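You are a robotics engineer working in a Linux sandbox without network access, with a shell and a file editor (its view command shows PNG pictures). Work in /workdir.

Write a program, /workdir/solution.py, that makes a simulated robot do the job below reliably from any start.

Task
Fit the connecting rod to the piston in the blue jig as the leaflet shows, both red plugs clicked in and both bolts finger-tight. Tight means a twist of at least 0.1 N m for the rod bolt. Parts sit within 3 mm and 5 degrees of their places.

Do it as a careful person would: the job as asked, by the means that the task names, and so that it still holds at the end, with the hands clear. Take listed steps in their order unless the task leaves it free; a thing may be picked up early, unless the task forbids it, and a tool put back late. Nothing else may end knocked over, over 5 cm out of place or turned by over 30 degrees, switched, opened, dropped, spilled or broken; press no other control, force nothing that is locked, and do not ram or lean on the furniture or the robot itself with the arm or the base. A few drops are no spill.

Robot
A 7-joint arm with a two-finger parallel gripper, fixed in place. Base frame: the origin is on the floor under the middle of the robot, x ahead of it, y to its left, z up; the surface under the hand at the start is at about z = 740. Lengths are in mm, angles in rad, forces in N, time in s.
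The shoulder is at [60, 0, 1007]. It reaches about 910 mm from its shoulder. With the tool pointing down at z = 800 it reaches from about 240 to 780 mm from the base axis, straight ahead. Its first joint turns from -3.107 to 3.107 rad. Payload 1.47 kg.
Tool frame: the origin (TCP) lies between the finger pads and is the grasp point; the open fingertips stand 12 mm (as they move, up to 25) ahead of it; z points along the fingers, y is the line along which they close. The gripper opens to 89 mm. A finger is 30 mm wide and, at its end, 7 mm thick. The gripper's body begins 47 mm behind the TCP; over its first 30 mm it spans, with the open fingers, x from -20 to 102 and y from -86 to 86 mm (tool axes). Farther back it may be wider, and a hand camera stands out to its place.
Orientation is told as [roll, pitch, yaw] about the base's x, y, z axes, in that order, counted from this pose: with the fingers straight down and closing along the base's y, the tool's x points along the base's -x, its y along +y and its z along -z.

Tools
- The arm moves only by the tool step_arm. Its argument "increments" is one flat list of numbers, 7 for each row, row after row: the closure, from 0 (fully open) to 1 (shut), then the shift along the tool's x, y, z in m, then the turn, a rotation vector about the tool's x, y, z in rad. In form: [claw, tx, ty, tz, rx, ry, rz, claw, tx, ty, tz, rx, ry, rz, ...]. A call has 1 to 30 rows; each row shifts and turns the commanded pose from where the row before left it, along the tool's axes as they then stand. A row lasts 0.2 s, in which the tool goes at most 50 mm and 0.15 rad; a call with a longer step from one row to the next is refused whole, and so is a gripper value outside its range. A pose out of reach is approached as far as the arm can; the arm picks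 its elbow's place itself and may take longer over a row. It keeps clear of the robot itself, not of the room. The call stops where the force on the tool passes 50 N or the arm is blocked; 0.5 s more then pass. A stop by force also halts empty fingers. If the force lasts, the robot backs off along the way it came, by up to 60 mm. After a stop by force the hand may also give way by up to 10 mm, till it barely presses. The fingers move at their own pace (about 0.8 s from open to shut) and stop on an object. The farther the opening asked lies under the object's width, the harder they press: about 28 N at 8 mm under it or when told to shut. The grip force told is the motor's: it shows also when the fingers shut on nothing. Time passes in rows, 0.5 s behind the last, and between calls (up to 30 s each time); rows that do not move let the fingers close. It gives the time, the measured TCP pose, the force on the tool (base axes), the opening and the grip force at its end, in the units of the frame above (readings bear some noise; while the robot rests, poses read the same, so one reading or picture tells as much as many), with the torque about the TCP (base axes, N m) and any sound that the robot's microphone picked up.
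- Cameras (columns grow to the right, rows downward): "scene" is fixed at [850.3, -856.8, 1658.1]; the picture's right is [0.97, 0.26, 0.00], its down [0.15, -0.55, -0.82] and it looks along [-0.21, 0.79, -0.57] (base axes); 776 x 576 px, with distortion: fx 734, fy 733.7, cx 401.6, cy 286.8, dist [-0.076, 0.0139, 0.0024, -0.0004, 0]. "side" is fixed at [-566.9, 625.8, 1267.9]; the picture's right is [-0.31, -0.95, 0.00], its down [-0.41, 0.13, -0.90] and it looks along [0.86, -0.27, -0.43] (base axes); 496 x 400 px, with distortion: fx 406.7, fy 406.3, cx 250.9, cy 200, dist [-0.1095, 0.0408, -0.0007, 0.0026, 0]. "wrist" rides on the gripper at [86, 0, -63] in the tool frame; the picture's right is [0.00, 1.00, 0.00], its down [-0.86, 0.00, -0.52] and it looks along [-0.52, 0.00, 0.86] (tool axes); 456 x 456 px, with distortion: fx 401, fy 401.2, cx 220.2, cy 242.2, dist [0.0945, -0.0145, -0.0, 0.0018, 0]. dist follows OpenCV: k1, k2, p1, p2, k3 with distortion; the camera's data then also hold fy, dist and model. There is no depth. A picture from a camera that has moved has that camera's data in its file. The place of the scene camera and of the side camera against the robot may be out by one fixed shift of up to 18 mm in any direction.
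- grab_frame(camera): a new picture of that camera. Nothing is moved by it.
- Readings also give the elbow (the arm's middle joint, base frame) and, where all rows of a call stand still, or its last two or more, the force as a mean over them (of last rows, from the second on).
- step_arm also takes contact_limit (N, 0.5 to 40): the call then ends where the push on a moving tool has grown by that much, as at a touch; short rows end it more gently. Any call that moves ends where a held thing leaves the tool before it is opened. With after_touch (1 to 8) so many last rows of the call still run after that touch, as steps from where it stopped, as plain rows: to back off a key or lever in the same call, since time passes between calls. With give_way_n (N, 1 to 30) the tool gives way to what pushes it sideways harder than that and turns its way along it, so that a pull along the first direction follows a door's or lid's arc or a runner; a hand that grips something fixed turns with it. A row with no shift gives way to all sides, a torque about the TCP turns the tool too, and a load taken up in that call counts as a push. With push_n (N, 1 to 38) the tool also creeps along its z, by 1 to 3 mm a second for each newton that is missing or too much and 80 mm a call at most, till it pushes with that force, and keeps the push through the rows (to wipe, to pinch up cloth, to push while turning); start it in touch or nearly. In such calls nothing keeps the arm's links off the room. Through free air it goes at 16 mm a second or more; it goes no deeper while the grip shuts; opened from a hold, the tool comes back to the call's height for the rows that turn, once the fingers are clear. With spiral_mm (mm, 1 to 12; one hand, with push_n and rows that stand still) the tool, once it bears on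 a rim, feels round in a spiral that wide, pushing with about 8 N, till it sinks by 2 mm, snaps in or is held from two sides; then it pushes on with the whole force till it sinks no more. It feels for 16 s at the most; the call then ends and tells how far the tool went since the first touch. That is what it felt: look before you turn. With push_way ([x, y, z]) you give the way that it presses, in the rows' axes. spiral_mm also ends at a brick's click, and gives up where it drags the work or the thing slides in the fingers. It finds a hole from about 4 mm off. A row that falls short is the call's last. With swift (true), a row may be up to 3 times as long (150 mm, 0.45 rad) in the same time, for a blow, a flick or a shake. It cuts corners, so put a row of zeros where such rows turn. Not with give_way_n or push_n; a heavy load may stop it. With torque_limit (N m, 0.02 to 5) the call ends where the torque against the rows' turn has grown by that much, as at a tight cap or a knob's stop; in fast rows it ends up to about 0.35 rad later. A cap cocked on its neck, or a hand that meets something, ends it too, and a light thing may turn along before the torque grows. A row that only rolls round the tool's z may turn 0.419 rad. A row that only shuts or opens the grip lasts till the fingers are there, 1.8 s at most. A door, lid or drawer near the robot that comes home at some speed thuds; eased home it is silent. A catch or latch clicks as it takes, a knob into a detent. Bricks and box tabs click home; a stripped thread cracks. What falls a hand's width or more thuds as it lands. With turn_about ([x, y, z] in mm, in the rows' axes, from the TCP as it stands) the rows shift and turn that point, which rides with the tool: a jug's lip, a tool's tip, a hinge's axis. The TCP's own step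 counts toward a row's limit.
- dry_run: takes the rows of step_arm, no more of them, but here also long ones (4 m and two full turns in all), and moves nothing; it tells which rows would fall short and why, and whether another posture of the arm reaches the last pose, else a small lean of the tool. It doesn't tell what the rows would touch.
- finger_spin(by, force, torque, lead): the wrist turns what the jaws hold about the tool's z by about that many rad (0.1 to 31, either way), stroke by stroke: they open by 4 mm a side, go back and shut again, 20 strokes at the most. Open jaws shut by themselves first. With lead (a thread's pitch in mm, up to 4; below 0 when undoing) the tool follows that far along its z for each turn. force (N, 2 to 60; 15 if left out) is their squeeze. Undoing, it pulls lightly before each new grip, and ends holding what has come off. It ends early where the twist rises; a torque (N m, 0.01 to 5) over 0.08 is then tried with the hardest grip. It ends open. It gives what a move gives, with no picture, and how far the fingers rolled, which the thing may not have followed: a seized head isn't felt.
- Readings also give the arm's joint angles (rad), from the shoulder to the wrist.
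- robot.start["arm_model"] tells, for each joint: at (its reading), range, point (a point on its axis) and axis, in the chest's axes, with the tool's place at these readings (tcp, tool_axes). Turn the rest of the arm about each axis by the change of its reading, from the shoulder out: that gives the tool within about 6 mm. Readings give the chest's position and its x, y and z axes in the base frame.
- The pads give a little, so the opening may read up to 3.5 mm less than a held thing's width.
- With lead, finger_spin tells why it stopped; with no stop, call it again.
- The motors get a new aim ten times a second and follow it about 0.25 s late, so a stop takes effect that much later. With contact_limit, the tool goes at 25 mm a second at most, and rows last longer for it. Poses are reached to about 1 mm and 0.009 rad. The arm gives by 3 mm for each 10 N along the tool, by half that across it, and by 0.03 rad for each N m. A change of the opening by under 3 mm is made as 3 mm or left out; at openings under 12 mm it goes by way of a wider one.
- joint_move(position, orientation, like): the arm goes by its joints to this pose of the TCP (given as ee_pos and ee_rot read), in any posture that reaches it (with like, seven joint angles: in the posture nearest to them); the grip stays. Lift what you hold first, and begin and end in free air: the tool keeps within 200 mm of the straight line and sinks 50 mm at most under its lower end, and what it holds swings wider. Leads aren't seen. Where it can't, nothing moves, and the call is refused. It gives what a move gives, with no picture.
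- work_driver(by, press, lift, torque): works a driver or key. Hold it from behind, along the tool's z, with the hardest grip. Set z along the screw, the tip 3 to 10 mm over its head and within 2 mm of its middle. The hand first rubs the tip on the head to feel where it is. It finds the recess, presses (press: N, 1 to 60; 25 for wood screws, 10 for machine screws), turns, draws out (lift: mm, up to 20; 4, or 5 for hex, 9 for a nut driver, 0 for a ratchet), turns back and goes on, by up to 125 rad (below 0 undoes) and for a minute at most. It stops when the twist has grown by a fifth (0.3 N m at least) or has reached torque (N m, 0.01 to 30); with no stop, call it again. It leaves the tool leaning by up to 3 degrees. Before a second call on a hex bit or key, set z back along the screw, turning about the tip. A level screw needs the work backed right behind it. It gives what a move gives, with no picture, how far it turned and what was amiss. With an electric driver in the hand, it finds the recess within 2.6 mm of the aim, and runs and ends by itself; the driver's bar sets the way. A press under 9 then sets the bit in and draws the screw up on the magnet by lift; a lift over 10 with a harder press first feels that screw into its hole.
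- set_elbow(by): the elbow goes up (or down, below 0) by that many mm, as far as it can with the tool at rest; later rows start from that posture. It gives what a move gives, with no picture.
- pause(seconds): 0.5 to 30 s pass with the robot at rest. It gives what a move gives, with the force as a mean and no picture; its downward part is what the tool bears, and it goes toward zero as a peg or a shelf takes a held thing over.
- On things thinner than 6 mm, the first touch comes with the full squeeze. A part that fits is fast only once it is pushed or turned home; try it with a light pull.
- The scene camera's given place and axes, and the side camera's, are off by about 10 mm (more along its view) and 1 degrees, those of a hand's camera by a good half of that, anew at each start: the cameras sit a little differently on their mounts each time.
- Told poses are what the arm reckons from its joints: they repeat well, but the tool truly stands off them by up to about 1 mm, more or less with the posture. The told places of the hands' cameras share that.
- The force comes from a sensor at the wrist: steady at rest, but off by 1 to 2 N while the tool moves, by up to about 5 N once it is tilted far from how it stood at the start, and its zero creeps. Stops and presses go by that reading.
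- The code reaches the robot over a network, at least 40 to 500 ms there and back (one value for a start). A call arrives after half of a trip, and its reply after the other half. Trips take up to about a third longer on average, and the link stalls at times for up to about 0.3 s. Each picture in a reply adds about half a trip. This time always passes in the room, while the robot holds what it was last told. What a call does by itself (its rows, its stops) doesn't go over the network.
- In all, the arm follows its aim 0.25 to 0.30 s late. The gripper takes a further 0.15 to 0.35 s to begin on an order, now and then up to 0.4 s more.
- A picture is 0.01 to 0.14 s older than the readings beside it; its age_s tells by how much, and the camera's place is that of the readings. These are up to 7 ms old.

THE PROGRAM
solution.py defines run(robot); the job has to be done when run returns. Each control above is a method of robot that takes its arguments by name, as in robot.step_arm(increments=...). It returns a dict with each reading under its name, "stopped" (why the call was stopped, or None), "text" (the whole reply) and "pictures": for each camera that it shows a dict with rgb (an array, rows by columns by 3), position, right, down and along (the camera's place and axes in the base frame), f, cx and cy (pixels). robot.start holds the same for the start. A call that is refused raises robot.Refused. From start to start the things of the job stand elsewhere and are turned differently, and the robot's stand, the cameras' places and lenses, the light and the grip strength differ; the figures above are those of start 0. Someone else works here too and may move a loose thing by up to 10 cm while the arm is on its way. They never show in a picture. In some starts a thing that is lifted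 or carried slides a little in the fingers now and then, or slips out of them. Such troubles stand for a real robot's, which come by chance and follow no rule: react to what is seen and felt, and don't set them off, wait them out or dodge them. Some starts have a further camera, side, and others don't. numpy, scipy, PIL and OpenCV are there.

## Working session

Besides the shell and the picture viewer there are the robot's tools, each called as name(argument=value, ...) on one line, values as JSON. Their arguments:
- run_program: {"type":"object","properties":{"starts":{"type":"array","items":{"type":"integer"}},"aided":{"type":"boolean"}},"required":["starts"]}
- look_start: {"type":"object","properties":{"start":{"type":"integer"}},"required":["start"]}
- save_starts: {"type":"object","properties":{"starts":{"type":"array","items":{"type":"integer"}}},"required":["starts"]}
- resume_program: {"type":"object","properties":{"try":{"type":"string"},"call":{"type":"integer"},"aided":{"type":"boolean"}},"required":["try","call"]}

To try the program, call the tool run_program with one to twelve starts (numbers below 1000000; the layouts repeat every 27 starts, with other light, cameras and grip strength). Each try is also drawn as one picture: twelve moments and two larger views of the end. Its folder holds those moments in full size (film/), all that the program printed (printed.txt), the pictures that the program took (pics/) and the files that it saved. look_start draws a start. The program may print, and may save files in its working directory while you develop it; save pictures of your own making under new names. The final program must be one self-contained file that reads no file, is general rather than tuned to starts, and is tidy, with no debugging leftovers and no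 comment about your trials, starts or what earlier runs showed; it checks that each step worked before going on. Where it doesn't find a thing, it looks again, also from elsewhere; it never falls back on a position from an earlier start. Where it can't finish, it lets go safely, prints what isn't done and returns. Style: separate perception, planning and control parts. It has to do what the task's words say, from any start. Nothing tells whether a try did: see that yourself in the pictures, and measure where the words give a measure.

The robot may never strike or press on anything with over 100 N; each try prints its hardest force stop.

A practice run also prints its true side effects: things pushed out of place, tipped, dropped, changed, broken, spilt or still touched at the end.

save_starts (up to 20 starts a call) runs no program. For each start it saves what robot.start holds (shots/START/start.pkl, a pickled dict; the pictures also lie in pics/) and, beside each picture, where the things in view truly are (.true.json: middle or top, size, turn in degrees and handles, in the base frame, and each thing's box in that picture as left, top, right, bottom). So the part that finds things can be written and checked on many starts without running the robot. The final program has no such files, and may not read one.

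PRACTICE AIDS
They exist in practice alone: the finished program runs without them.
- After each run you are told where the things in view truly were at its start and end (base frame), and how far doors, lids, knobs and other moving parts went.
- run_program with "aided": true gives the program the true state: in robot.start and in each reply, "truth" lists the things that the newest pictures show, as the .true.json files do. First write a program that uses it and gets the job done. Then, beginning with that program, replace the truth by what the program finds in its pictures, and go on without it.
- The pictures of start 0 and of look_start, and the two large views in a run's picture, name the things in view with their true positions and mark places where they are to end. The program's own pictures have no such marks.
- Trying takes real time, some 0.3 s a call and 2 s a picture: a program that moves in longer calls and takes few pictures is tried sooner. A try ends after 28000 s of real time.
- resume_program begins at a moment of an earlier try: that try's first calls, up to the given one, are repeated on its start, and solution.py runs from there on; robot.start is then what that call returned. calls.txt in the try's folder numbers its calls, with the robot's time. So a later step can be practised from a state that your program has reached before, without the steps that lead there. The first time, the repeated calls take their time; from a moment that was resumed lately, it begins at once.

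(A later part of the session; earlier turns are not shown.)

View /workdir/runs/061_start117/film.png

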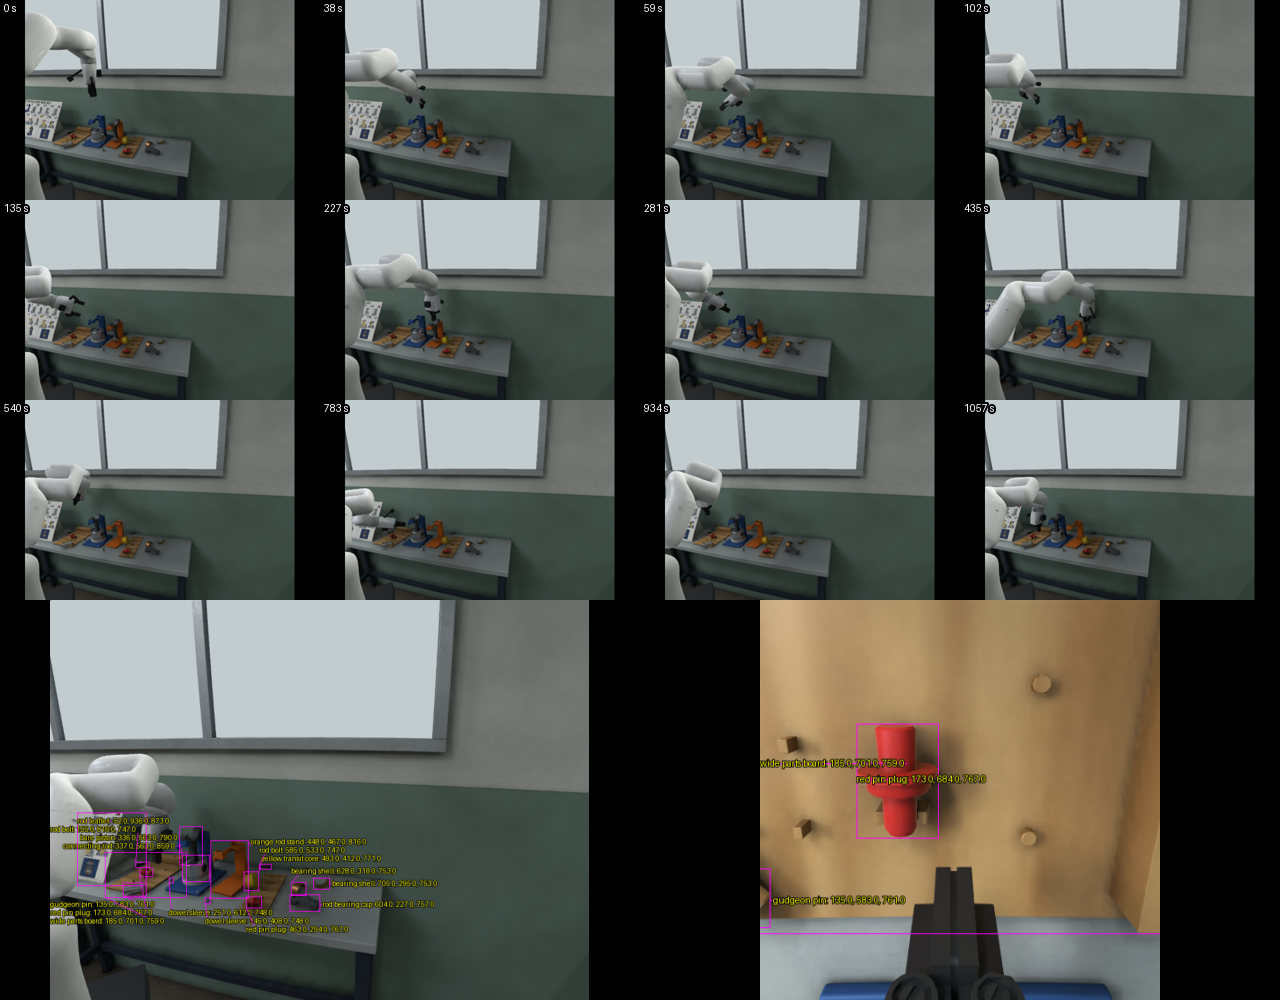

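```bash
cd /workdir; cat src/c_models.py; python pics.py 061_start117 56 57 58 -o; grep -n "touch 14" runs/06*/log.txt runs/05[5-9]*/log.txt | cut -c1-200
```

```text
# ======================================================================================
# The things of the job
# ======================================================================================

BENCH_HEIGHT = 740.5
SPLIT_HEIGHT = 196.1      # of the rod's split face, when the rod hangs in the jig
STAND_HEIGHT = 168.0      # of the same face in the orange stand
PIN_HEIGHT = 60.8
PISTON_FLAT = 39.5
BOLT_SPAN = 36.5
CAP_BOSS = 23.9
BOARD_TOP = 8.0
WALL = 164.0
BENCH = np.array([[-880, -172], [620, 158]])
TINTS = {"grey": (0, 0), "wood": (0.22, -0.4), "copper": (0.35, -0.5), "orange": (0.62, -0.72), "red": (1.0, 0),
         "yellow": (0.17, -1.15), "blue": (-0.5, 0.42)}


def hanger(split):
    """The two pockets that carry the rod's ears, and the bar that joins them."""
    ledge, chamfer, top = split - 25.4, split - 18.9, split - 15.0
    pocket = [block((-18, 18), (30.2, 51.8), (split - 37.3, ledge)),
              prism([(46, ledge), (51.8, ledge), (51.8, top), (49, top), (46, chamfer)], -18, 18)]
    cheek = [(12.55, ledge), (18, ledge), (18, top), (15.5, top), (12.55, chamfer)]
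    pocket += [prism(cheek, 32.2, 45.8).at(spin(Z, np.pi / 2)), prism(cheek, -45.8, -32.2).at(spin(Z, -np.pi / 2))]
    return [block((-25.9, -18), (-51.8, 51.8), (split - 49.2, split - 34.3)),
            *pocket, *(solid.at(HALF_TURN) for solid in pocket)]


def cradle(T):
    """The posts on which a plug lies, its stem along x."""
    posts = [block((-19, -13), (-3, 3), (8, 19))]
    for side in (1, -1):
        posts += [block((1.2, 5.8), (14 * side, 17.5 * side), (8, 24.6)),
                  block((17.2, 22.9), (7.6 * side, 11.3 * side), (8, 26))]
    return [post.at(T) for post in posts]


def half_bearing(boss, inner=26.7, outer=33.9):
    """The arch that is both the cap and, upside down, the rod's big end."""
    rise = math.asin(boss / outer)
    return prism([(inner, 0), (45.5, 0), (45.5, boss), *arc(outer, rise, np.pi - rise, 10),
                  (-45.5, boss), (-45.5, 0), *arc(inner, np.pi, 0, 16)[:-1]], -12, 12)


def piston():
    flat = math.acos(PISTON_FLAT / 42.6)
    side = arc(42.6, flat - np.pi / 2, np.pi / 2 - flat, 12)
    waist = prism(side + [(-y, -z) for y, z in side], 42, 80).at(spin(Y, -np.pi / 2))
    solids = [lathe([(0, 11.5), (42.6, 11.5), (42.6, 42), (0, 42)], 32), tube(39.3, 42.6, 80, 88.2, 32)]
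    holes = [hole_mark((0, 0, PISTON_FLAT), 13.8, pose((0, 0, PIN_HEIGHT)) @ spin(Y, turned))
             for turned in (np.pi / 2, -np.pi / 2)]
    bored = Solid(waist.triangles, lambda p: np.maximum(waist.distance(p), 13.8 - np.hypot(p[:, 1], p[:, 2] - PIN_HEIGHT)))
    return Mesh(solids + [bored], holes)


JIG = Mesh([block((-69.4, 69.4), (-84.6, 84.6), (0, 11.5)), block((-25, 17.2), (52.6, 79.4), (11.5, 169.3)),
            tube(43, 50.1, 11.5, 27, 32), *hanger(SPLIT_HEIGHT)],
           [hole_mark((x, y, 13.7), 4.5) for x, y in grid((-58, 58), (-73, 73))], 3)
PISTON = piston()
STAND = Mesh([block((-44.5, 44.5), (-59.5, 79.7), (0, 10)), block((-25.5, 17.7), (53.1, 67.4), (10, 141)),
              *hanger(STAND_HEIGHT)], spacing=3)
WIDE_BOARD = Mesh([block((-85, 85), (-120, 120), (0, BOARD_TOP)), block((-70, 70), (85.5, 115.5), (8, 38)),
                   *(lathe([(0, 8), (3.6, 8), (3.6, 15), (0, 15)], 12).at(pose((x, 40, 0))) for x in (-35, 35)),
                   *(block((x - 2.9, x + 2.9), (y - 1.8, y + 1.8), (8, 19)) for x, y in grid((-10, 30), (-69, -101))),
                   *cradle(pose((0, -20, 0)))], [hole_mark((x, 100, 38), 4.5) for x in (-35, 35)], 3)
NARROW_BOARD = Mesh([block((-45, 45), (-120, 120), (0, BOARD_TOP)),
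                     *(block((-half, half), (y - 1.85, y + 1.85), (8, top))
                       for half, y, top in ((16, 97.6, 15), (16, 53.6, 15), (10, 4.5, 16.4), (10, -43.8, 16.4))),
                     *cradle(pose((0, -90, 0)) @ HALF_TURN)], spacing=3)
LEAFLET = Mesh([prism([(-96, 3), (-90, 0), (45, 262), (39, 265)], -210, 210), block((-210, 210), (-90, 97), (0, 3)),
                prism([(-88, 3), (86, 3), (-8, 160)], -126, 126)], spacing=6)
BENCH_TOP = Mesh([block(BENCH[:, 0], BENCH[:, 1], (-30, 0))], spacing=12)
ROOM = Mesh([block(BENCH[:, 0], BENCH[:, 1], (-60, 0)), block((-1500, 1500), (WALL, 400), (-60, 1200)),
             block((-1500, 1500), (130, 400), (425, 1200))], spacing=500)
LOW_THINGS = Mesh([block(BENCH[:, 0], BENCH[:, 1], (0, 62))], spacing=500)
LEFT_END = Mesh([block((-950, -340), (-172, 400), (0, 280))], spacing=500)
UNSEEN = Mesh([block((-950, 680), (-220, 400), (-60, 215)), block((-950, -290), (-220, 400), (0, 290)),
               block((-1500, 1500), (WALL - 35, 400), (0, 1200)), block((-1500, 1500), (95, 400), (415, 1200))],
              spacing=500)
PEDESTAL = Mesh([block((-160, 220), (-200, 240), (600, 740)), block((-260, 20), (60, 300), (1520, 1720)),
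                 lathe([(0, 740), (40, 740), (40, 1600), (0, 1600)]).at(pose((-120, 190, 0)))], spacing=500)
TRUNK = Mesh([lathe([(0, 740), (75, 740), (115, 940), (115, 1080), (0, 1080)]).at(pose((60, 0, 0)))], spacing=500)


class Grip:
    """A family of ways to hold a part, all with the jaws closing along the same line.

    The pads should cover `need` of the contact points; `toward` is the tool's way at no tilt.
    Slides and depths tell how far beside and past the anchor the fingertips may stand, `margin` how
    far they have to keep off the part's wider pieces, and `reserve` how far it should be able to slide.
    """

    def __init__(self, width, across, toward, anchor, contacts, need, tilts, slides, depths,
                 cost=0.0, centring=0.01, margin=0.0, reserve=0.0):
        self.width, self.across, self.toward, self.anchor = width, across, toward, np.array(anchor, float)
        self.contacts, self.need, self.cost, self.centring, self.margin = contacts, need, cost, centring, margin
        self.tilts, self.slides, self.depths, self.reserve = rad(np.array(tilts, float)), slides, depths, reserve


class Kind:
    """A kind of loose part: its shape, the turns that leave it alike, its rests and its grips.

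    A lathed part may be turned about its z at will; `rolls` are those of such turns that look different.
    `drops` are the heights over the bench at which it may be let go without tumbling, and
    `leans` are the ways, besides its rests, in which it may be found after a fall.
    """

    def __init__(self, name, mesh, colour, rests, grips, lathed=False, reversible=False, rolls=(0,), drops=(0,),
                 leans=()):
        self.name, self.mesh, self.colour, self.grips, self.lathed = name, mesh, colour, grips, lathed
        self.rolls, self.drops, self.leans = [spin(Z, rad(roll)) for roll in rolls], drops, leans
        self.rests = [shifted(T, -Z * apply(T, mesh.corners)[:, 2].min()) for T in rests]
        turns = [spin(Z, a) for a in np.arange(24) * np.pi / 12] if lathed else [np.eye(4), HALF_TURN]
        self.alike = np.array(turns + [T @ UPSIDE_DOWN for T in turns if reversible])
        self.skin = thinned(mesh.points, 5)

    def misfit(self, T, goal):
        """How far, in mm and rad, the part at T is from the goal."""
        D = inv(goal) @ T
        angles = [angle_between(D[:3, 2], S[:3, 2]) if self.lathed else gap(D, S)[1] for S in self.alike]
        return np.linalg.norm(apply(D, self.mesh.middle) - self.mesh.middle), min(angles)

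    def lies(self):
        """The different ways to lie on a level top, or to lean on something, with the middle over the origin."""
        found, yaws = [], [spin(Z, rad(yaw)) for yaw in span(0, 359, 15 if self.mesh.radius < 32 else 10)]
        for T in (yaw @ rest for rest in self.rests for yaw in yaws):
            if all(self.misfit(T, other)[1] > 0.05 for other in found):
                found.append(T)
        found += [yaw @ lean for lean in self.leans for yaw in yaws]
        return [shifted(T, [*-apply(T, self.mesh.middle)[:2], -apply(T, self.mesh.corners)[:, 2].min()]) for T in found]


def on_axis(z0, z1):
    return grid([0], [0], np.arange(z0, z1 + 0.1))


def on_face(mesh, x, limit=46):
    points = grid([x], np.arange(-limit, limit + 1), np.arange(-35, 36))
    return points[mesh.distance(points, 1) < -0.2] * [0, 1, 1]


def span(start, stop, step):
    return np.arange(start, stop + step / 2, step)


def make_rod():
    shank = [(-9.3, -120), (9.3, -120), (13.8, -42), (20, -28), (-20, -28), (-13.8, -42)]
    mesh = Mesh([half_bearing(25.4).at(UPSIDE_DOWN), prism(shank, -7.7, 7.7),
                 tube(13.9, 18.2, -12, 12, 32).at(pose((0, 0, PIN_HEIGHT - SPLIT_HEIGHT)) @ Z_TO_X)],
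                [hole_mark((0, y, 0), 6.2) for y in (-BOLT_SPAN, BOLT_SPAN)])
    grips = [Grip(24, X, -Z, (0, 0, -30), on_face(mesh, 11), 160, span(-40, 40, 10), span(-12, 12, 4),
                  span(0, 9, 1.5), centring=0.15),
             Grip(27.5, Y, -X, (0, 0, -62), grid(span(-6, 6, 2), [0], span(-75, -47, 2)), 60, span(-60, 30, 15),
                  span(-16, 16, 4), span(2, 14, 3), 2.5),
             Grip(24.5, Y, -X, (0, 0, -90), grid(span(-6, 6, 2), [0], span(-103, -75, 2)), 60, span(-60, 30, 15),
                  span(-12, 12, 4), span(2, 14, 3), 4.5)]
    leans = [spin(Y, rad(90 - rise)) @ spin(Z, rad(roll))
             for roll, rise in ((0, 9), (0, -9), (25, 6), (-25, 6), (55, 11), (-55, 11), (90, 14))]
    return Kind("rod", mesh, "grey", [Z_TO_X], grips, leans=leans)


def make_pin():
    grips = [Grip(27.4, Y, -X, (0, 0, 0), on_axis(-30, 30), 16, span(-50, 50, 10), span(0, 30, 5), span(4, 28, 4))]
    return Kind("pin", Mesh([tube(7.5, 13.72, -32, 32, 32, 1.45)]), "grey", [Z_TO_X, np.eye(4)], grips, True, True)


def make_plug():
    profile = [(0, -20), (7, -20), (7.75, -19.2), (7.75, -2.6), (16.45, -2.6), (16.45, 0), (12.85, 0), (12.85, 6),
               (12.1, 6.8), (7.2, 6.8), (7.2, 23.5), (5.5, 26), (0, 26)]
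    grips = [Grip(15.5, Y, -X, (0, 0, -11), on_axis(-19, -4), 13, [*span(-90, -15, 15), *span(-7, 35, 7)],
                  span(-20, 20, 2), span(3, 15, 3))]
    rests = [spin(Y, rad(69)), spin(Y, rad(116)), np.eye(4)]
    return Kind("plug", Mesh([lathe(profile, 32)], spacing=1.5), "red", rests, grips, True)


def make_sleeve():
    mesh = Mesh([tube(4.25, 6, -8, 8, 24, 0.6)], spacing=1.5)
    grips = [Grip(12, Y, -Z, (0, 0, 4), on_axis(-7, 7), 5, span(0, 90, 15), span(-18, 18, 3), span(1.5, 10.5, 1.5))]
    return Kind("sleeve", mesh, "grey", [np.eye(4), Z_TO_X], grips, True, True)


def make_shell():
    mesh = Mesh([prism(arc(26.4, 0, np.pi, 16) + arc(24.4, np.pi, 0, 16), -11.85, 11.85)])
    bow = np.array([(0, *p) for p in arc(25.4, 0, np.pi, 80)])
    grips = [Grip(23.7, X, -Z, (0, 0, 25.4), bow, 14, span(-45, 45, 15), span(-12, 12, 6), span(3, 13, 2), reserve=8),
             Grip(23.7, X, -Z, (0, 0, 25.4), bow, 14, span(135, 225, 15), span(-24, 24, 6), span(-5, 5, 1), reserve=8),
             Grip(52.8, Y, -Z, (0, 0, 1), grid(span(-11, 11, 2), [0], (1, 4)), 10, span(-180, 165, 15), span(-15, 15, 5),
                  (-0.5, 2, 6, 10), 1.0, reserve=10)]
    return Kind("shell", mesh, "copper", [np.eye(4), UPSIDE_DOWN, Z_TO_X], grips, drops=(0, 14, 19))


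def make_core():
    profile = [(0, -16), (28, -16), (28, -13.7), (24.15, -13.7), (24.15, 13.7), (28, 13.7), (28, 16), (0, 16)]
    disc = np.array([(*p, 0) for p in grid(span(-27, 27, 3), span(-27, 27, 3)) if np.hypot(*p) < 27])
    grips = [Grip(32, Z, -X, (0, 0, 0), disc, 70, [0], [0], span(-12, 8, 4)),
             Grip(56, Y, -Z, (0, 0, 0), grid([0], [0], (-14.7, 14.7)), 2, span(0, 60, 15), span(-12, 12, 4),
                  span(0, 16, 4), 1.0)]
    return Kind("core", Mesh([lathe(profile, 32)]), "yellow", [Z_TO_X, np.eye(4)], grips, True, True)


def make_cap():
    mesh = Mesh([half_bearing(CAP_BOSS)], [hole_mark((0, y, CAP_BOSS), 4.4) for y in (-BOLT_SPAN, BOLT_SPAN)])
    grips = [Grip(24, X, -Z, (0, 0, 30), on_face(mesh, 11, 30), 70, span(-50, 50, 10), span(-12, 12, 3),
                  span(0, 9, 1.5))]
    return Kind("cap", mesh, "grey", [np.eye(4), Z_TO_X], grips)


def make_bolt():
    shank = [(0, -37), (2.8, -37), (3.6, -36.2), (3.6, 0), (8.3, 0), (8.3, 1.5), (0, 1.5)]
    mesh = Mesh([lathe(shank, 20), lathe([(0, 1.5), (7.5, 1.5), (7.5, 12), (0, 12)], 6)], spacing=1.5)
    grips = [Grip(13.6, Y, -Z, (0, 0, 7.5), on_axis(3, 11), 6, span(0, 90, 15), span(-18, 18, 1.5), span(1.5, 7.5, 2),
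                  margin=1.3),
             Grip(7.3, Y, -X, (0, 0, -17), on_axis(-36, -2), 20, span(-45, 45, 15), span(-6, 6, 3), span(3, 12, 1.5),
                  margin=1.3)]
    return Kind("bolt", mesh, "grey", [spin(Y, rad(82.6)), UPSIDE_DOWN], grips, True, rolls=(0, 20, 40), drops=(0, 5))


ROD, PIN, PLUG, SLEEVE = make_rod(), make_pin(), make_plug(), make_sleeve()
SHELL, CORE, CAP, BOLT = make_shell(), make_core(), make_cap(), make_bolt()
STOCK = {ROD: 1, PIN: 1, PLUG: 2, SLEEVE: 2, SHELL: 2, CORE: 1, CAP: 1, BOLT: 2}


class Part(Body):
    """A part at a pose, with the share of its edges that pictures have borne out, and whether it lies on a top."""

    def __init__(self, kind, T, share=0.0, lying=False):
        super().__init__(kind.mesh, T)
        self.kind, self.share, self.lying, self.length = kind, share, lying, 0.0


def fingertip(opening):
    """How far the fingertips stand ahead of the TCP."""
    return math.sqrt(55 ** 2 - (opening / 2 - 9) ** 2) - 30


PAD_GIVE = 2.6
FINGER = Mesh([prism([(0, -50), (22, -50), (12.5, -43), (12.5, -18), (7.2, -17), (7.2, 0), (0, 0)], -15.4, 15.4)])


def fingers(tool, opening):
    return [Body(FINGER, tool @ side @ pose((0, opening / 2, fingertip(opening)))) for side in (np.eye(4), HALF_TURN)]


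runs/061_start113/log.txt:9:  touch 14 [155.7   8.5 199.6] F[ 0.6 -0.4 -0.2] op 0.0 the held thing left the tool; the commanded p to go 126.5 [c110 p28]
runs/061_start113/log.txt:30:  touch 14 [155.4   9.  182.5] F[0.6 0.4 0.1] op 0.0 the held thing left the tool; the commanded p to go 144.1 [c185 p48]
runs/061_start117/log.txt:9:  touch 14 [145.2   1.7 198.6] F[ 0.   0.1 -0.3] op 0.0 the held thing left the tool; the commanded p to go 127.8 [c120 p28]
```

```bash
cd /workdir; cat src/p4_grasp.py src/p5_seats.py
```

```text
AS_IT_IS = np.eye(4)[None]


class Holds:
    """Poses of the tool in a part's frame, with the jaws' width and a cost for each.

    The holds of a family differ only in how far the jaws stand to one side.
    """

    def __init__(self, T, width, cost=0.0, family=0):
        self.T = np.asarray(T, float).reshape(-1, 4, 4)
        self.width, self.cost, self.family = (np.broadcast_to(v, len(self.T)) for v in (width, cost, family))

    def __len__(self):
        return len(self.T)

    def __getitem__(self, index):
        return Holds(self.T[index], self.width[index], self.cost[index], self.family[index])

    def best_of_each_family(self, costs):
        order = np.argsort(costs)
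        order = order[np.isfinite(costs[order])]
        return order[np.unique(self.family[order], return_index=True)[1]]


@functools.lru_cache(None)
def holds_of(kind):
    """All the holds that the grips of a kind of part allow."""
    found = []
    families = [(grip, tilt, side) for grip in kind.grips for tilt in grip.tilts for side in (1, -1)]
    for family, (grip, tilt, side) in enumerate(families):
        R = frame_from(turn(grip.across * tilt) @ grip.toward, side * grip.across)
        slide, depth = grid(grip.slides, grip.depths).T[:, :, None]
        slide = slide * side
        sideways, _, ahead = ((grip.contacts - grip.anchor) @ R).T
        inside = np.minimum(np.minimum(14.5 - np.abs(sideways - slide), depth - 1 - ahead), 34 + ahead - depth)
        cover = np.clip(inside / 2, 0, 1)
        share = cover.sum(1) / grip.need
        off_middle = np.abs((cover * (sideways - slide)).sum(1)) / np.maximum(cover.sum(1), 1e-6)
        off_anchor = np.abs((cover * sideways).sum(1)) / np.maximum(cover.sum(1), 1e-6)
        cost = grip.cost + 2.5 * np.maximum(1 - share, 0) + 0.02 * off_middle + grip.centring * off_anchor
        behind = np.max((depth - 1 - ahead) * (inside > 0) * (np.abs(sideways - slide) < 12), axis=1)
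        cost += 0.4 * shortfall(behind, grip.reserve)
        poses = np.array([pose(grip.anchor + R @ [s, 0, d - fingertip(grip.width)], R)
                          for s, d in zip(slide[:, 0], depth[:, 0])])
        loose = np.all([blades(grip.width + 1.8).clearance(poses @ pose(grip.margin * by), [Body(kind.mesh, np.eye(4))], 1) > 0.1
                        for by in ((X, -X, Z) if grip.margin else [Z])], axis=0)
        found += [(poses[i], grip.width, cost[i], 20 * family + i % len(grip.depths))
                  for i in np.flatnonzero(loose & (share > 0.4))]
    return Holds(*map(np.array, zip(*found)))


class Seat:
    """Where a part is to go, or lies: its pose, the way it goes in, and the lengths that this run may have.

    Each option is a gap short of the pose at which the jaws may let go, how much wider
    than the part they then stand, and a cost.
    """

    def __init__(self, kind, T, way=-Z, runs=(45, 14), options=((0, 13, 0), (0, 7, 0.6), (0, 4, 1.2)), steepest=rad(66)):
        self.kind, self.T, self.way, self.runs = kind, T, way, runs
        self.options, self.steepest = options, steepest

    def short(self, gap):
        return shifted(self.T, -self.way * gap)


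class Visit:
    """How the hand comes to a seat and leaves it.

    `tool` is its pose at the seat, `loaded` the pose clear of the seat with the part,
    `empty` that without it; each has its posture.
    """

    def __init__(self, hold, width, opening, gap, tool, loaded, empty):
        self.hold, self.width, self.opening, self.gap = hold, width, opening, gap
        (self.tool, self.q), (self.loaded, self.loaded_q), (self.empty, self.empty_q) = tool, loaded, empty

    def shift(self, by):
        self.tool, self.loaded, self.empty = (shifted(T, by) for T in (self.tool, self.loaded, self.empty))


class Station:
    """What each of the holds costs at a seat, in each of the part's like poses."""

    def __init__(self, space, seat, holds, alike=None):
        self.space, self.seat, self.holds = space, seat, holds
        self.alike = seat.kind.alike if alike is None else alike
        poses = (seat.T @ self.alike @ holds.T[:, None]).reshape(-1, 4, 4)
        widths = np.repeat(holds.width, len(self.alike))
        tilt = np.arccos(np.clip(-poses[:, 2, 2], -1, 1))
        cost, self.option = np.full(len(poses), np.inf), np.zeros(len(poses), int)
        possible = (tilt < seat.steepest) & space.kinematics.in_reach(poses)
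        for width in np.unique(widths):
            for number, (gap, spread, extra) in enumerate(seat.options):
                index = np.flatnonzero(possible & (widths == width) & (cost > extra + 0.3))
                found = extra + self._crowding(poses[index], gap, float(width), float(min(width + spread, 88)))
                better = found < cost[index]
                cost[index[better]], self.option[index[better]] = found[better], number
        poses[:, :3, 3] -= np.array(seat.options)[self.option, :1] * seat.way
        index = np.flatnonzero(np.isfinite(cost))
        self.q = np.zeros((len(poses), 7))
        self.q[index], strain = space.postures(poses[index])
        cost[index] += strain
        if seat.runs[0] > 100:
            ends = poses[index]
            ends[:, :3, 3] -= seat.runs[0] * seat.way
            q, reached = space.kinematics.refine(ends, self.q[index])
            cost[index] += 1.5 * (~reached | ~space.kinematics.within_limits(q) | (space.of_arm(q, 5) < 3))
        cost += 0.6 * tilt + 0.35 * tilt ** 2 + 0.6 * np.abs(poses[:, 2, 1])
        self.poses, self.cost = poses, cost.reshape(len(holds), len(self.alike))

    def _crowding(self, poses, gap, width, opening):
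        cost, blade, body, runs = np.zeros(len(poses)), self.space.of_blades, self.space.of_bulk, self.seat.runs
        for clearance, back, jaws, least, ample, weight in (
                (blade, gap, opening, 0.6, 2.5, 0.25), (body, gap, opening, 2.4, 10, 0.07), (blade, gap, width, 0.6, 2.5, 0.2),
                (body, max(runs[-1], gap), width, 2.4, 8, 0.05), (body, runs[0], width, -np.inf, 5, 0.2)):
            index = np.flatnonzero(np.isfinite(cost))
            there = poses[index]
            there[:, :3, 3] -= back * self.seat.way
            found = clearance(there, jaws, ample)
            cost[index] += np.where(found > least, weight * (ample - found), np.inf)
        return cost

    @property
    def least(self):
        return self.cost.min(1)

    def visit(self, h):
        """The cheapest visit with hold h; None if its way in or out is barred, and then it is struck off."""
        variant = int(np.argmin(self.cost[h]))
        i = h * len(self.alike) + variant
        seat, tool, q, width = self.seat, self.poses[i], self.q[i], float(self.holds.width[h])
        gap, spread, _ = seat.options[self.option[i]]
        opening = min(width + spread, 88)

        def first_free(space, jaws, shifts):
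            ends = ((shifted(tool, by), space.line(q, tool, shifted(tool, by), jaws, least=1.5)) for by in shifts)
            return next((end for end in ends if end[1] is not None), None)

        loaded = first_free(self.space, width, [-seat.way * max(run - gap, 5) for run in seat.runs])
        beside = Space(self.space.kinematics, [*self.space.bodies, Body(seat.kind.mesh, seat.short(gap))])
        empty = loaded and first_free(beside if spread else self.space, opening,
                                      [way * length for length in (45, 22, 9) for way in (-tool[:3, 2], -seat.way, Z)])
        if empty:
            return Visit(self.alike[variant] @ self.holds.T[h], width, opening, gap, (tool, q), loaded, empty)
        self.cost[h, variant] = np.inf
        return None


def cheapest(stations, extra):
    """The least cost of one hold at all the stations, and its visit to each; or infinity and None."""
    for _ in range(120):
        total = extra + sum(station.least for station in stations)
        if not np.isfinite(total).any():
            break
        h = int(np.argmin(total))
        visits = [station.visit(h) for station in stations]
        if all(visits):
            return total[h], visits
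    return np.inf, None


def visit_with(space, seat, holds, alike=None):
    """The cheapest visit to the seat with any of the holds, or None."""
    _, visits = cheapest([Station(space, seat, holds, alike)], holds.cost)
    return visits and visits[0]


def assembly(jig):
    """The seats of all parts in the leaflet's order, each with its name."""
    def at(x, y, z, turned=np.eye(4)):
        return jig @ pose((x, y, z)) @ turned

    def letting_go(gaps, cost_per_mm):
        return [(gap, spread, gap * cost_per_mm + extra) for gap in gaps for spread, extra in ((8, 0), (4, 0.4))]

    right, level_tool = jig[:3, 0], rad(92)
    holes = (("rear", BOLT_SPAN), ("front", -BOLT_SPAN))
    return {
        "rod": Seat(ROD, at(0, 0, SPLIT_HEIGHT), -Z, (155, 60), letting_go([0], 0)),
        "pin": Seat(PIN, at(0, 0, PIN_HEIGHT, Z_TO_X), right, [80], letting_go([27, 32, 37, 42], 0.04)),
        "right plug": Seat(PLUG, at(PISTON_FLAT, 0, PIN_HEIGHT, HALF_TURN @ Z_TO_X), -right, (31, 19),
                           letting_go([0], 0), level_tool),
        "left plug": Seat(PLUG, at(-PISTON_FLAT, 0, PIN_HEIGHT, Z_TO_X), right, [32], letting_go([0], 0), level_tool),
        **{f"{side} sleeve": Seat(SLEEVE, at(0, y, SPLIT_HEIGHT + 0.8), -Z, [24], letting_go([0, 1.5, 3], 0.2), level_tool)
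           for side, y in holes},
        "lower shell": Seat(SHELL, at(0, 0, SPLIT_HEIGHT, UPSIDE_DOWN), -Z, [42], letting_go([3, 5, 7, 9, 11], 0.2) + letting_go([14], 0.4)),
        "core": Seat(CORE, at(0, 0, SPLIT_HEIGHT, Z_TO_X), -Z, [42], letting_go([0], 0)),
        "upper shell": Seat(SHELL, at(0, 0, SPLIT_HEIGHT), -Z, [40], letting_go([6.5, 8.5, 10.5, 12.5], 0.12) + letting_go([14, 15.5, 17.5], 0.25)),
        "cap": Seat(CAP, at(0, 0, SPLIT_HEIGHT), -Z, [40], letting_go([0, 1.5, 3], 0.25)),
        **{f"{side} bolt": Seat(BOLT, at(0, y, SPLIT_HEIGHT + CAP_BOSS), -Z, [48], letting_go([8, 13, 18, 23], 0.03),
                                level_tool) for side, y in holes},
    }


def edge_on(point, tilt, opening):
    """The tool, tilted about y, with the fingertips' edge that is away from the camera on the point."""
    R = frame_from((math.sin(tilt), 0, -math.cos(tilt)), Y)
    return pose(point - R @ [-15.4 * bool(tilt), 0, fingertip(opening)], R)


def pin_pushes():
    """Poses, in the pin's frame, in which the fingertips push on its left end and fit into the piston's bore."""
    return Holds([inv(Z_TO_X) @ spin(X, rad(lean)) @ edge_on((-32, 0, -3), rad(35), 6) for lean in span(-75, 75, 15)], 6)


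def shell_presses(side):
    """Poses, in the lower shell's frame, in which the fingertips straddle a sleeve and bear on the shell's end there.

    The better ones lean a little, as the ends of a level shell lie just under the split face.
    """
    turns = [frame_from((0, side * lean, -1), across) for lean in (0.14, 0) for across in (X, -X)]
    return Holds([UPSIDE_DOWN @ pose(side * 27 * Y - R[:, 2] * fingertip(16.5), R) for R in turns], 16.5, (0, 0, 2, 2))


def bolt_turns(space, seat):
    """Poses, in a bolt's frame, with the jaws round its head, the best with the wrist's roll in mid range."""
    holds = Holds([spin(Z, rad(yaw)) @ edge_on((0, 0, 7.8), 0, 13) for yaw in span(0, 345, 15)], 22)
    q, costs = space.postures(seat.T @ holds.T)
    return Holds(holds.T, 22, 0.5 * np.abs(q[:, 6]))[np.isfinite(costs)]


def core_clamps():
    """Poses, in the core's frame, with the jaws round both its flanges."""
    return Holds([inv(Z_TO_X) @ spin(Z, rad(yaw)) @ edge_on((0, 0, 10), 0, 32) for yaw in (90, -90)], 44)
```

View /workdir/v/a.png

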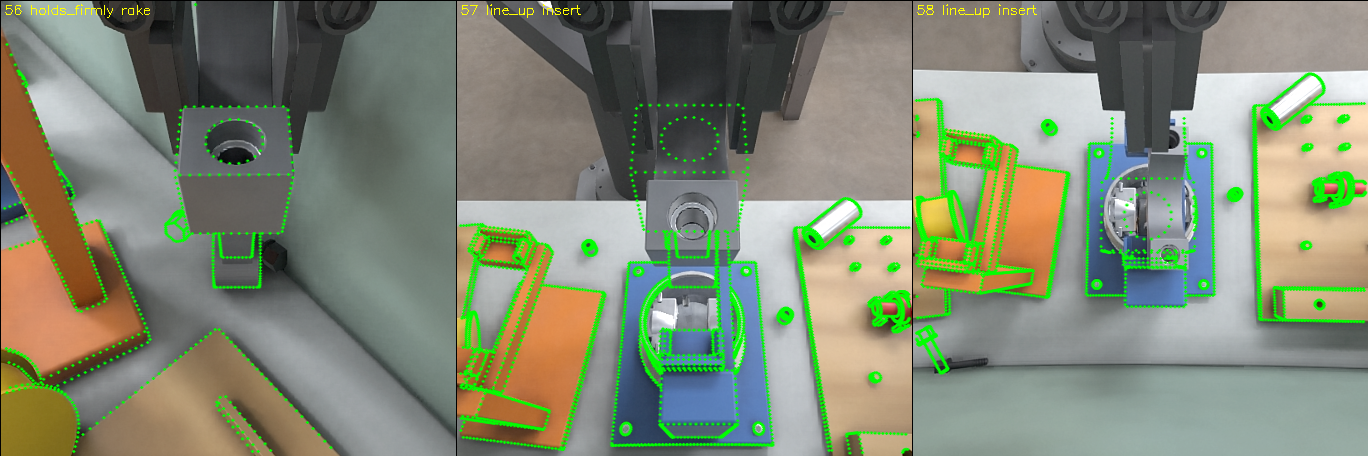

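```bash
cd /workdir; cat src/d5_parts.py src/d6_scene.py
```

```text
def stir_of(chart, clues):
    """Where on the chart the views agree that something unknown lies, from 0 to 1."""
    disc, stirs = cv2.getStructuringElement(cv2.MORPH_ELLIPSE, (15, 15)), []
    for clue in clues:
        colourful = np.maximum(likeness(clue.tints, "red", 0.3), likeness(clue.tints, "yellow", 0.3))
        stir = np.maximum(clue.edges.max(0), colourful)
        stirs.append(cv2.GaussianBlur(cv2.morphologyEx(stir, cv2.MORPH_CLOSE, disc), (0, 0), 2))
    views, masks = [clue.view for clue in clues], [clue.open for clue in clues]
    found = []
    for height in (6, 15, 26):
        layers = chart.layers(views, stirs, masks, height)
        found.append(middle_values(layers, 0.25) * (np.isfinite(layers).sum(0) > 1))
    return cv2.GaussianBlur(np.max(found, axis=0), (0, 0), 1)


def colour_error(part, clues):
    """How far the middle tint of the pixels that the part would cover is from its own."""
    tints = np.concatenate([clue.tints[clue.view.silhouette([part]) & clue.open] for clue in clues])
    return np.linalg.norm(np.median(tints, axis=0) - TINTS[part.kind.colour]) if len(tints) else 0.0


def shows_colour(clues, spot, colour):
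    around = (spot + grid(span(-14, 14, 2), span(-14, 14, 2), [12]))[None]
    shares = [np.mean(likeness(sample(clue.tints, clue.view.project(around)), colour, 0.3) > 0.6) for clue in clues]
    return np.median(shares) > 0.04


def convincing(kind):
    """The share of its edges that has to show, for a part to be believed.

    Its colour may speak for it, and of a sleeve often little but the bore stands out from the bench.
    """
    return 0.33 if kind.colour == "grey" and kind is not SLEEVE else 0.27


def credible(part, others, jig, lacking):
    """Whether a part that has just been found is likely to be real: the odder it lies, the better it has to show."""
    skin = apply(part.T, part.kind.skin)
    sunk = min(body.mesh.distance(apply(inv(body.T), skin), 5).min() for body in others)
    odd = not part.lying and part.kind.colour not in ("red", "yellow")
    return (-2.5 < sunk < 3 and in_box(apply(inv(jig), part.middle)[:2], *BENCH)
            and part.share > convincing(part.kind) + 0.07 * odd + 0.15 * (lacking[part.kind] <= 0))


def recognise(spot, clues, others, floors, jig, lacking):
    """The part that best explains the clues near the spot, lying on or between the floors; or None."""
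    views, guesses = [clue.view for clue in clues], []
    for kind in STOCK:
        if (kind is not ROD or lacking[ROD] > 0) and shows_colour(clues, spot, kind.colour):
            reach, step = (56, 4) if kind is ROD else (min(kind.mesh.radius, 36), 2)
            shifts = grid(span(-reach, reach, step), span(-reach, reach, step), floors)
            shifts = shifts[np.hypot(*shifts[:, :2].T) <= reach]
            found = [best_shift(Part(kind, shifted(T, spot)), clues[:4], others, shifts) for T in kind.lies]
            guesses += [(support, Part(kind, T)) for support, T in sorted(found, key=lambda guess: -guess[0])[:3]]
    parts = [measured(part, views, others, jig[2, 3], (6, 4, 2, 2))
             for _, part in sorted(guesses, key=lambda guess: -guess[0])[:9]]
    parts = [part for part in parts if credible(part, others, jig, lacking) and colour_error(part, clues) < 0.3]
    return max(parts, key=lambda part: (part.share - 0.24) * part.length, default=None)


def find_parts(chart, views, white, solid, flat, lacking):
    """The parts that the views show besides the known bodies, and the spots that stay unexplained.

    Faint traces are followed only while parts are lacking.
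    """
    clues = {view: Clues(view, white, solid, flat) for view in views}
    stir, found, doubts = stir_of(chart, list(clues.values())), [], []
    lacking = collections.Counter(lacking)
    while stir.max() > (0.3 if +lacking else 0.55) and len(doubts) < (14 if +lacking else 3):
        spot, others = chart.points[np.unravel_index(np.argmax(stir), stir.shape)], [*solid, *flat, *found]
        stir[np.linalg.norm(chart.points - spot, axis=2) < 16] = 0
        near = [clues[view] for view in nearest_views(views, spot + 12 * Z, others, 6)]
        raised = any(body.mesh.distance(apply(inv(body.T), spot + 6 * Z), 40) < 40
                     for body in flat if body.mesh is not BENCH_TOP)
        floors = (0, 4, 8, 11.5) if raised else (0,)
        part = recognise(spot, near, others, floors, chart.jig, lacking) if len(near) > 1 else None
        if part is None:
            doubts.append(spot)
            continue
        found.append(part)
        lacking[part.kind] -= 1
        for height in (5, 15, 26):
            stir[part.mesh.distance(apply(inv(part.T), chart.points + height * Z), 20) < 18] = 0
        for clue in clues.values():
            clue.explain(part)
    return found, doubts


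def clamped(kind, local, hold):
    """The hold once the jaws have shut on a part that stood at local: they centre it and leave it only its swivel."""
    middle = apply(local, kind.mesh.middle) * [1, 0, 1]
    R = turn(Y * rotvec((local @ hold)[:3, :3])[1]) @ hold[:3, :3].T
    return inv(pose(middle - R @ kind.mesh.middle, R))


def between_pads(part, view, others, searching=False):
    """The part as the view shows it, if it can only have slid or swivelled between the pads."""
    axes, local = view.tool[:3, :3], apply(inv(view.tool) @ part.T, part.mesh.points)
    beyond = np.hypot(np.maximum(np.abs(local[:, 0]) - 14, 0), np.maximum(local[:, 2] - fingertip(view.opening) + 1, 0))
    pivot = np.average(part.mesh.points, axis=0, weights=np.exp(-beyond))
    moves = grid((-5, 0, 5), [0], (-5, 0, 5), [0], (-0.4, 0, 0.4), [0]) if searching else np.zeros((1, 6))
    starts = [stepped(part.T, np.kron(np.eye(2), axes) @ move, pivot) for move in moves]
    return best_fit(part.kind, starts, [view], others, spread([0.6, 0.3, 0.6, 0.004, 0.04, 0.004], axes), pivot=pivot)


def in_hand(part, view, others):
    """The held part as the view shows it: off its place only across the line of sight, unless it has clearly slid."""
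    axes = frame_from(unit(part.middle - view.position), view.tool[:3, 1])
    plain = best_fit(part.kind, [part.T], [view], others, spread([2, 0.3, 0.05, 0.002, 0.002, 0.002], axes))
    slid = between_pads(part, view, others)
    if slid.share < 0.3:
        wider = between_pads(part, view, others, True)
        slid = wider if wider.share > max(slid.share + 0.1, 0.38) else slid
    seen = slid if slid.share > 1.14 * plain.share else plain
    return seen if seen.share > 0.2 else part


def seated(seat, views, others, play=0.4):
    """The part in or over its seat as the views show it; in doubt, it is taken to be in."""
    within = best_fit(seat.kind, [seat.T], views, others, spread([play, play, 0.4, 0.01, 0.01, 0.01]), (4, 2, 2))
    anyhow = best_fit(seat.kind, [seat.short(rise) for rise in (0, 3, 6, 10)], views, others, spread([2, 2, 3, 0.1, 0.1, 0.1]))
    return within if within.share > 0.92 * anyhow.share else anyhow


def shell_roll(seat, views, others):
    """How far a shell stands turned about the bore's axis."""
    freedom = spread([1.5, 0.4, 0.4, 0.04, 0.004, 0.01], seat.T[:3, :3])
    starts = [Body(SHELL.mesh, seat.T @ spin(X, rad(roll))) for roll in span(-21, 21, 3)]
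    fits = [Body(SHELL.mesh, fitted(start, views, others, freedom, (3, 2, 2), np.zeros(3))) for start in starts]
    best = max(fits, key=lambda fit: evidence(fit, views, others, 0.8)[0])
    return rotvec((inv(seat.T) @ best.T)[:3, :3])[0]


def common_shift(bodies, view, others):
    """The small shift of all the bodies that lays their edges best on those of the view."""
    outlines = [Outline(view, body, [*(other for other in others if other is not body), *view.fingers])
                for body in bodies]
    rows = [(outline.pull, *outline.search(4), outline.weights) for outline in outlines]
    return settle(*map(np.concatenate, zip(*rows)), np.eye(3) / 0.5 ** 2, np.zeros(3), 4)[0]


class Scene:
    """What is known of the bench: the jig, the fixtures, the loose parts and, by their seats, the fitted ones."""

    def __init__(self, jig):
        self.jig, self.white = jig, np.zeros(2)
        self.jig_body, self.piston = Body(JIG, jig), Body(PISTON, jig)
        self.fixtures, self.loose, self.fitted, self.rod_fell = {}, [], {}, False

    def bodies(self, *without):
        known = [self.jig_body, self.piston, *self.fixtures.values(), *self.loose, *self.fitted.values()]
        return [body for body in known if body not in without]

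    def obstacles(self, *without):
        unseen = [] if "leaflet" in self.fixtures else [Body(LEFT_END, self.jig)]
        return [*self.bodies(*without), *unseen, Body(ROOM, self.jig)]

    def lacking(self):
        known = collections.Counter(part.kind for part in [*self.loose, *self.fitted.values()])
        return collections.Counter(STOCK) - known

    def chart_fixtures(self, views):
        self.white, found = find_fixtures(self.jig, views)
        self.fixtures.update(found)
        if "stand" in self.fixtures and self.lacking()[ROD]:
            self.loose.append(Part(ROD, self.fixtures["stand"].T @ pose((0, 0, STAND_HEIGHT))))

    def confirm(self, part, views):
        """Fits a loose part to the views, or forgets it if they don't show it; tells which."""
        found = measured(part, views, self.bodies(part), self.jig[2, 3])
        if found.share < convincing(part.kind):
            self.loose.remove(part)
            return False
        part.T, part.share, part.lying = found.T, found.share, found.lying
        return True

    def review(self, views):
        """Brings the loose parts up to date with the views; gives the spots that stay unexplained."""
        if len(views) < 2:
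            return []
        for part in [part for part in self.loose if part.kind is not ROD or self.rod_fell]:
            near = nearest_views(views, part.middle, self.bodies(part), 5)
            if len(near) > 1:
                self.confirm(part, near)
        flat = [self.jig_body, Body(BENCH_TOP, self.jig), *(b for b in self.fixtures.values() if b.mesh is not LEAFLET)]
        found, doubts = find_parts(Chart(self.jig), views, self.white, self.bodies(*flat), flat, self.lacking())
        self.loose += found
        return doubts

    def candidates(self, seat):
        """The loose parts that could fill the seat: the surest first, and of these the one that is turned most like it."""
        parts = sorted((part for part in self.loose if part.kind is seat.kind), key=lambda part: -part.share)
        wanted = STOCK[seat.kind] - sum(part.kind is seat.kind for part in self.fitted.values())
        return sorted(parts[:wanted], key=lambda part: seat.kind.misfit(part.T, seat.T)[1]) + parts[wanted:]
```

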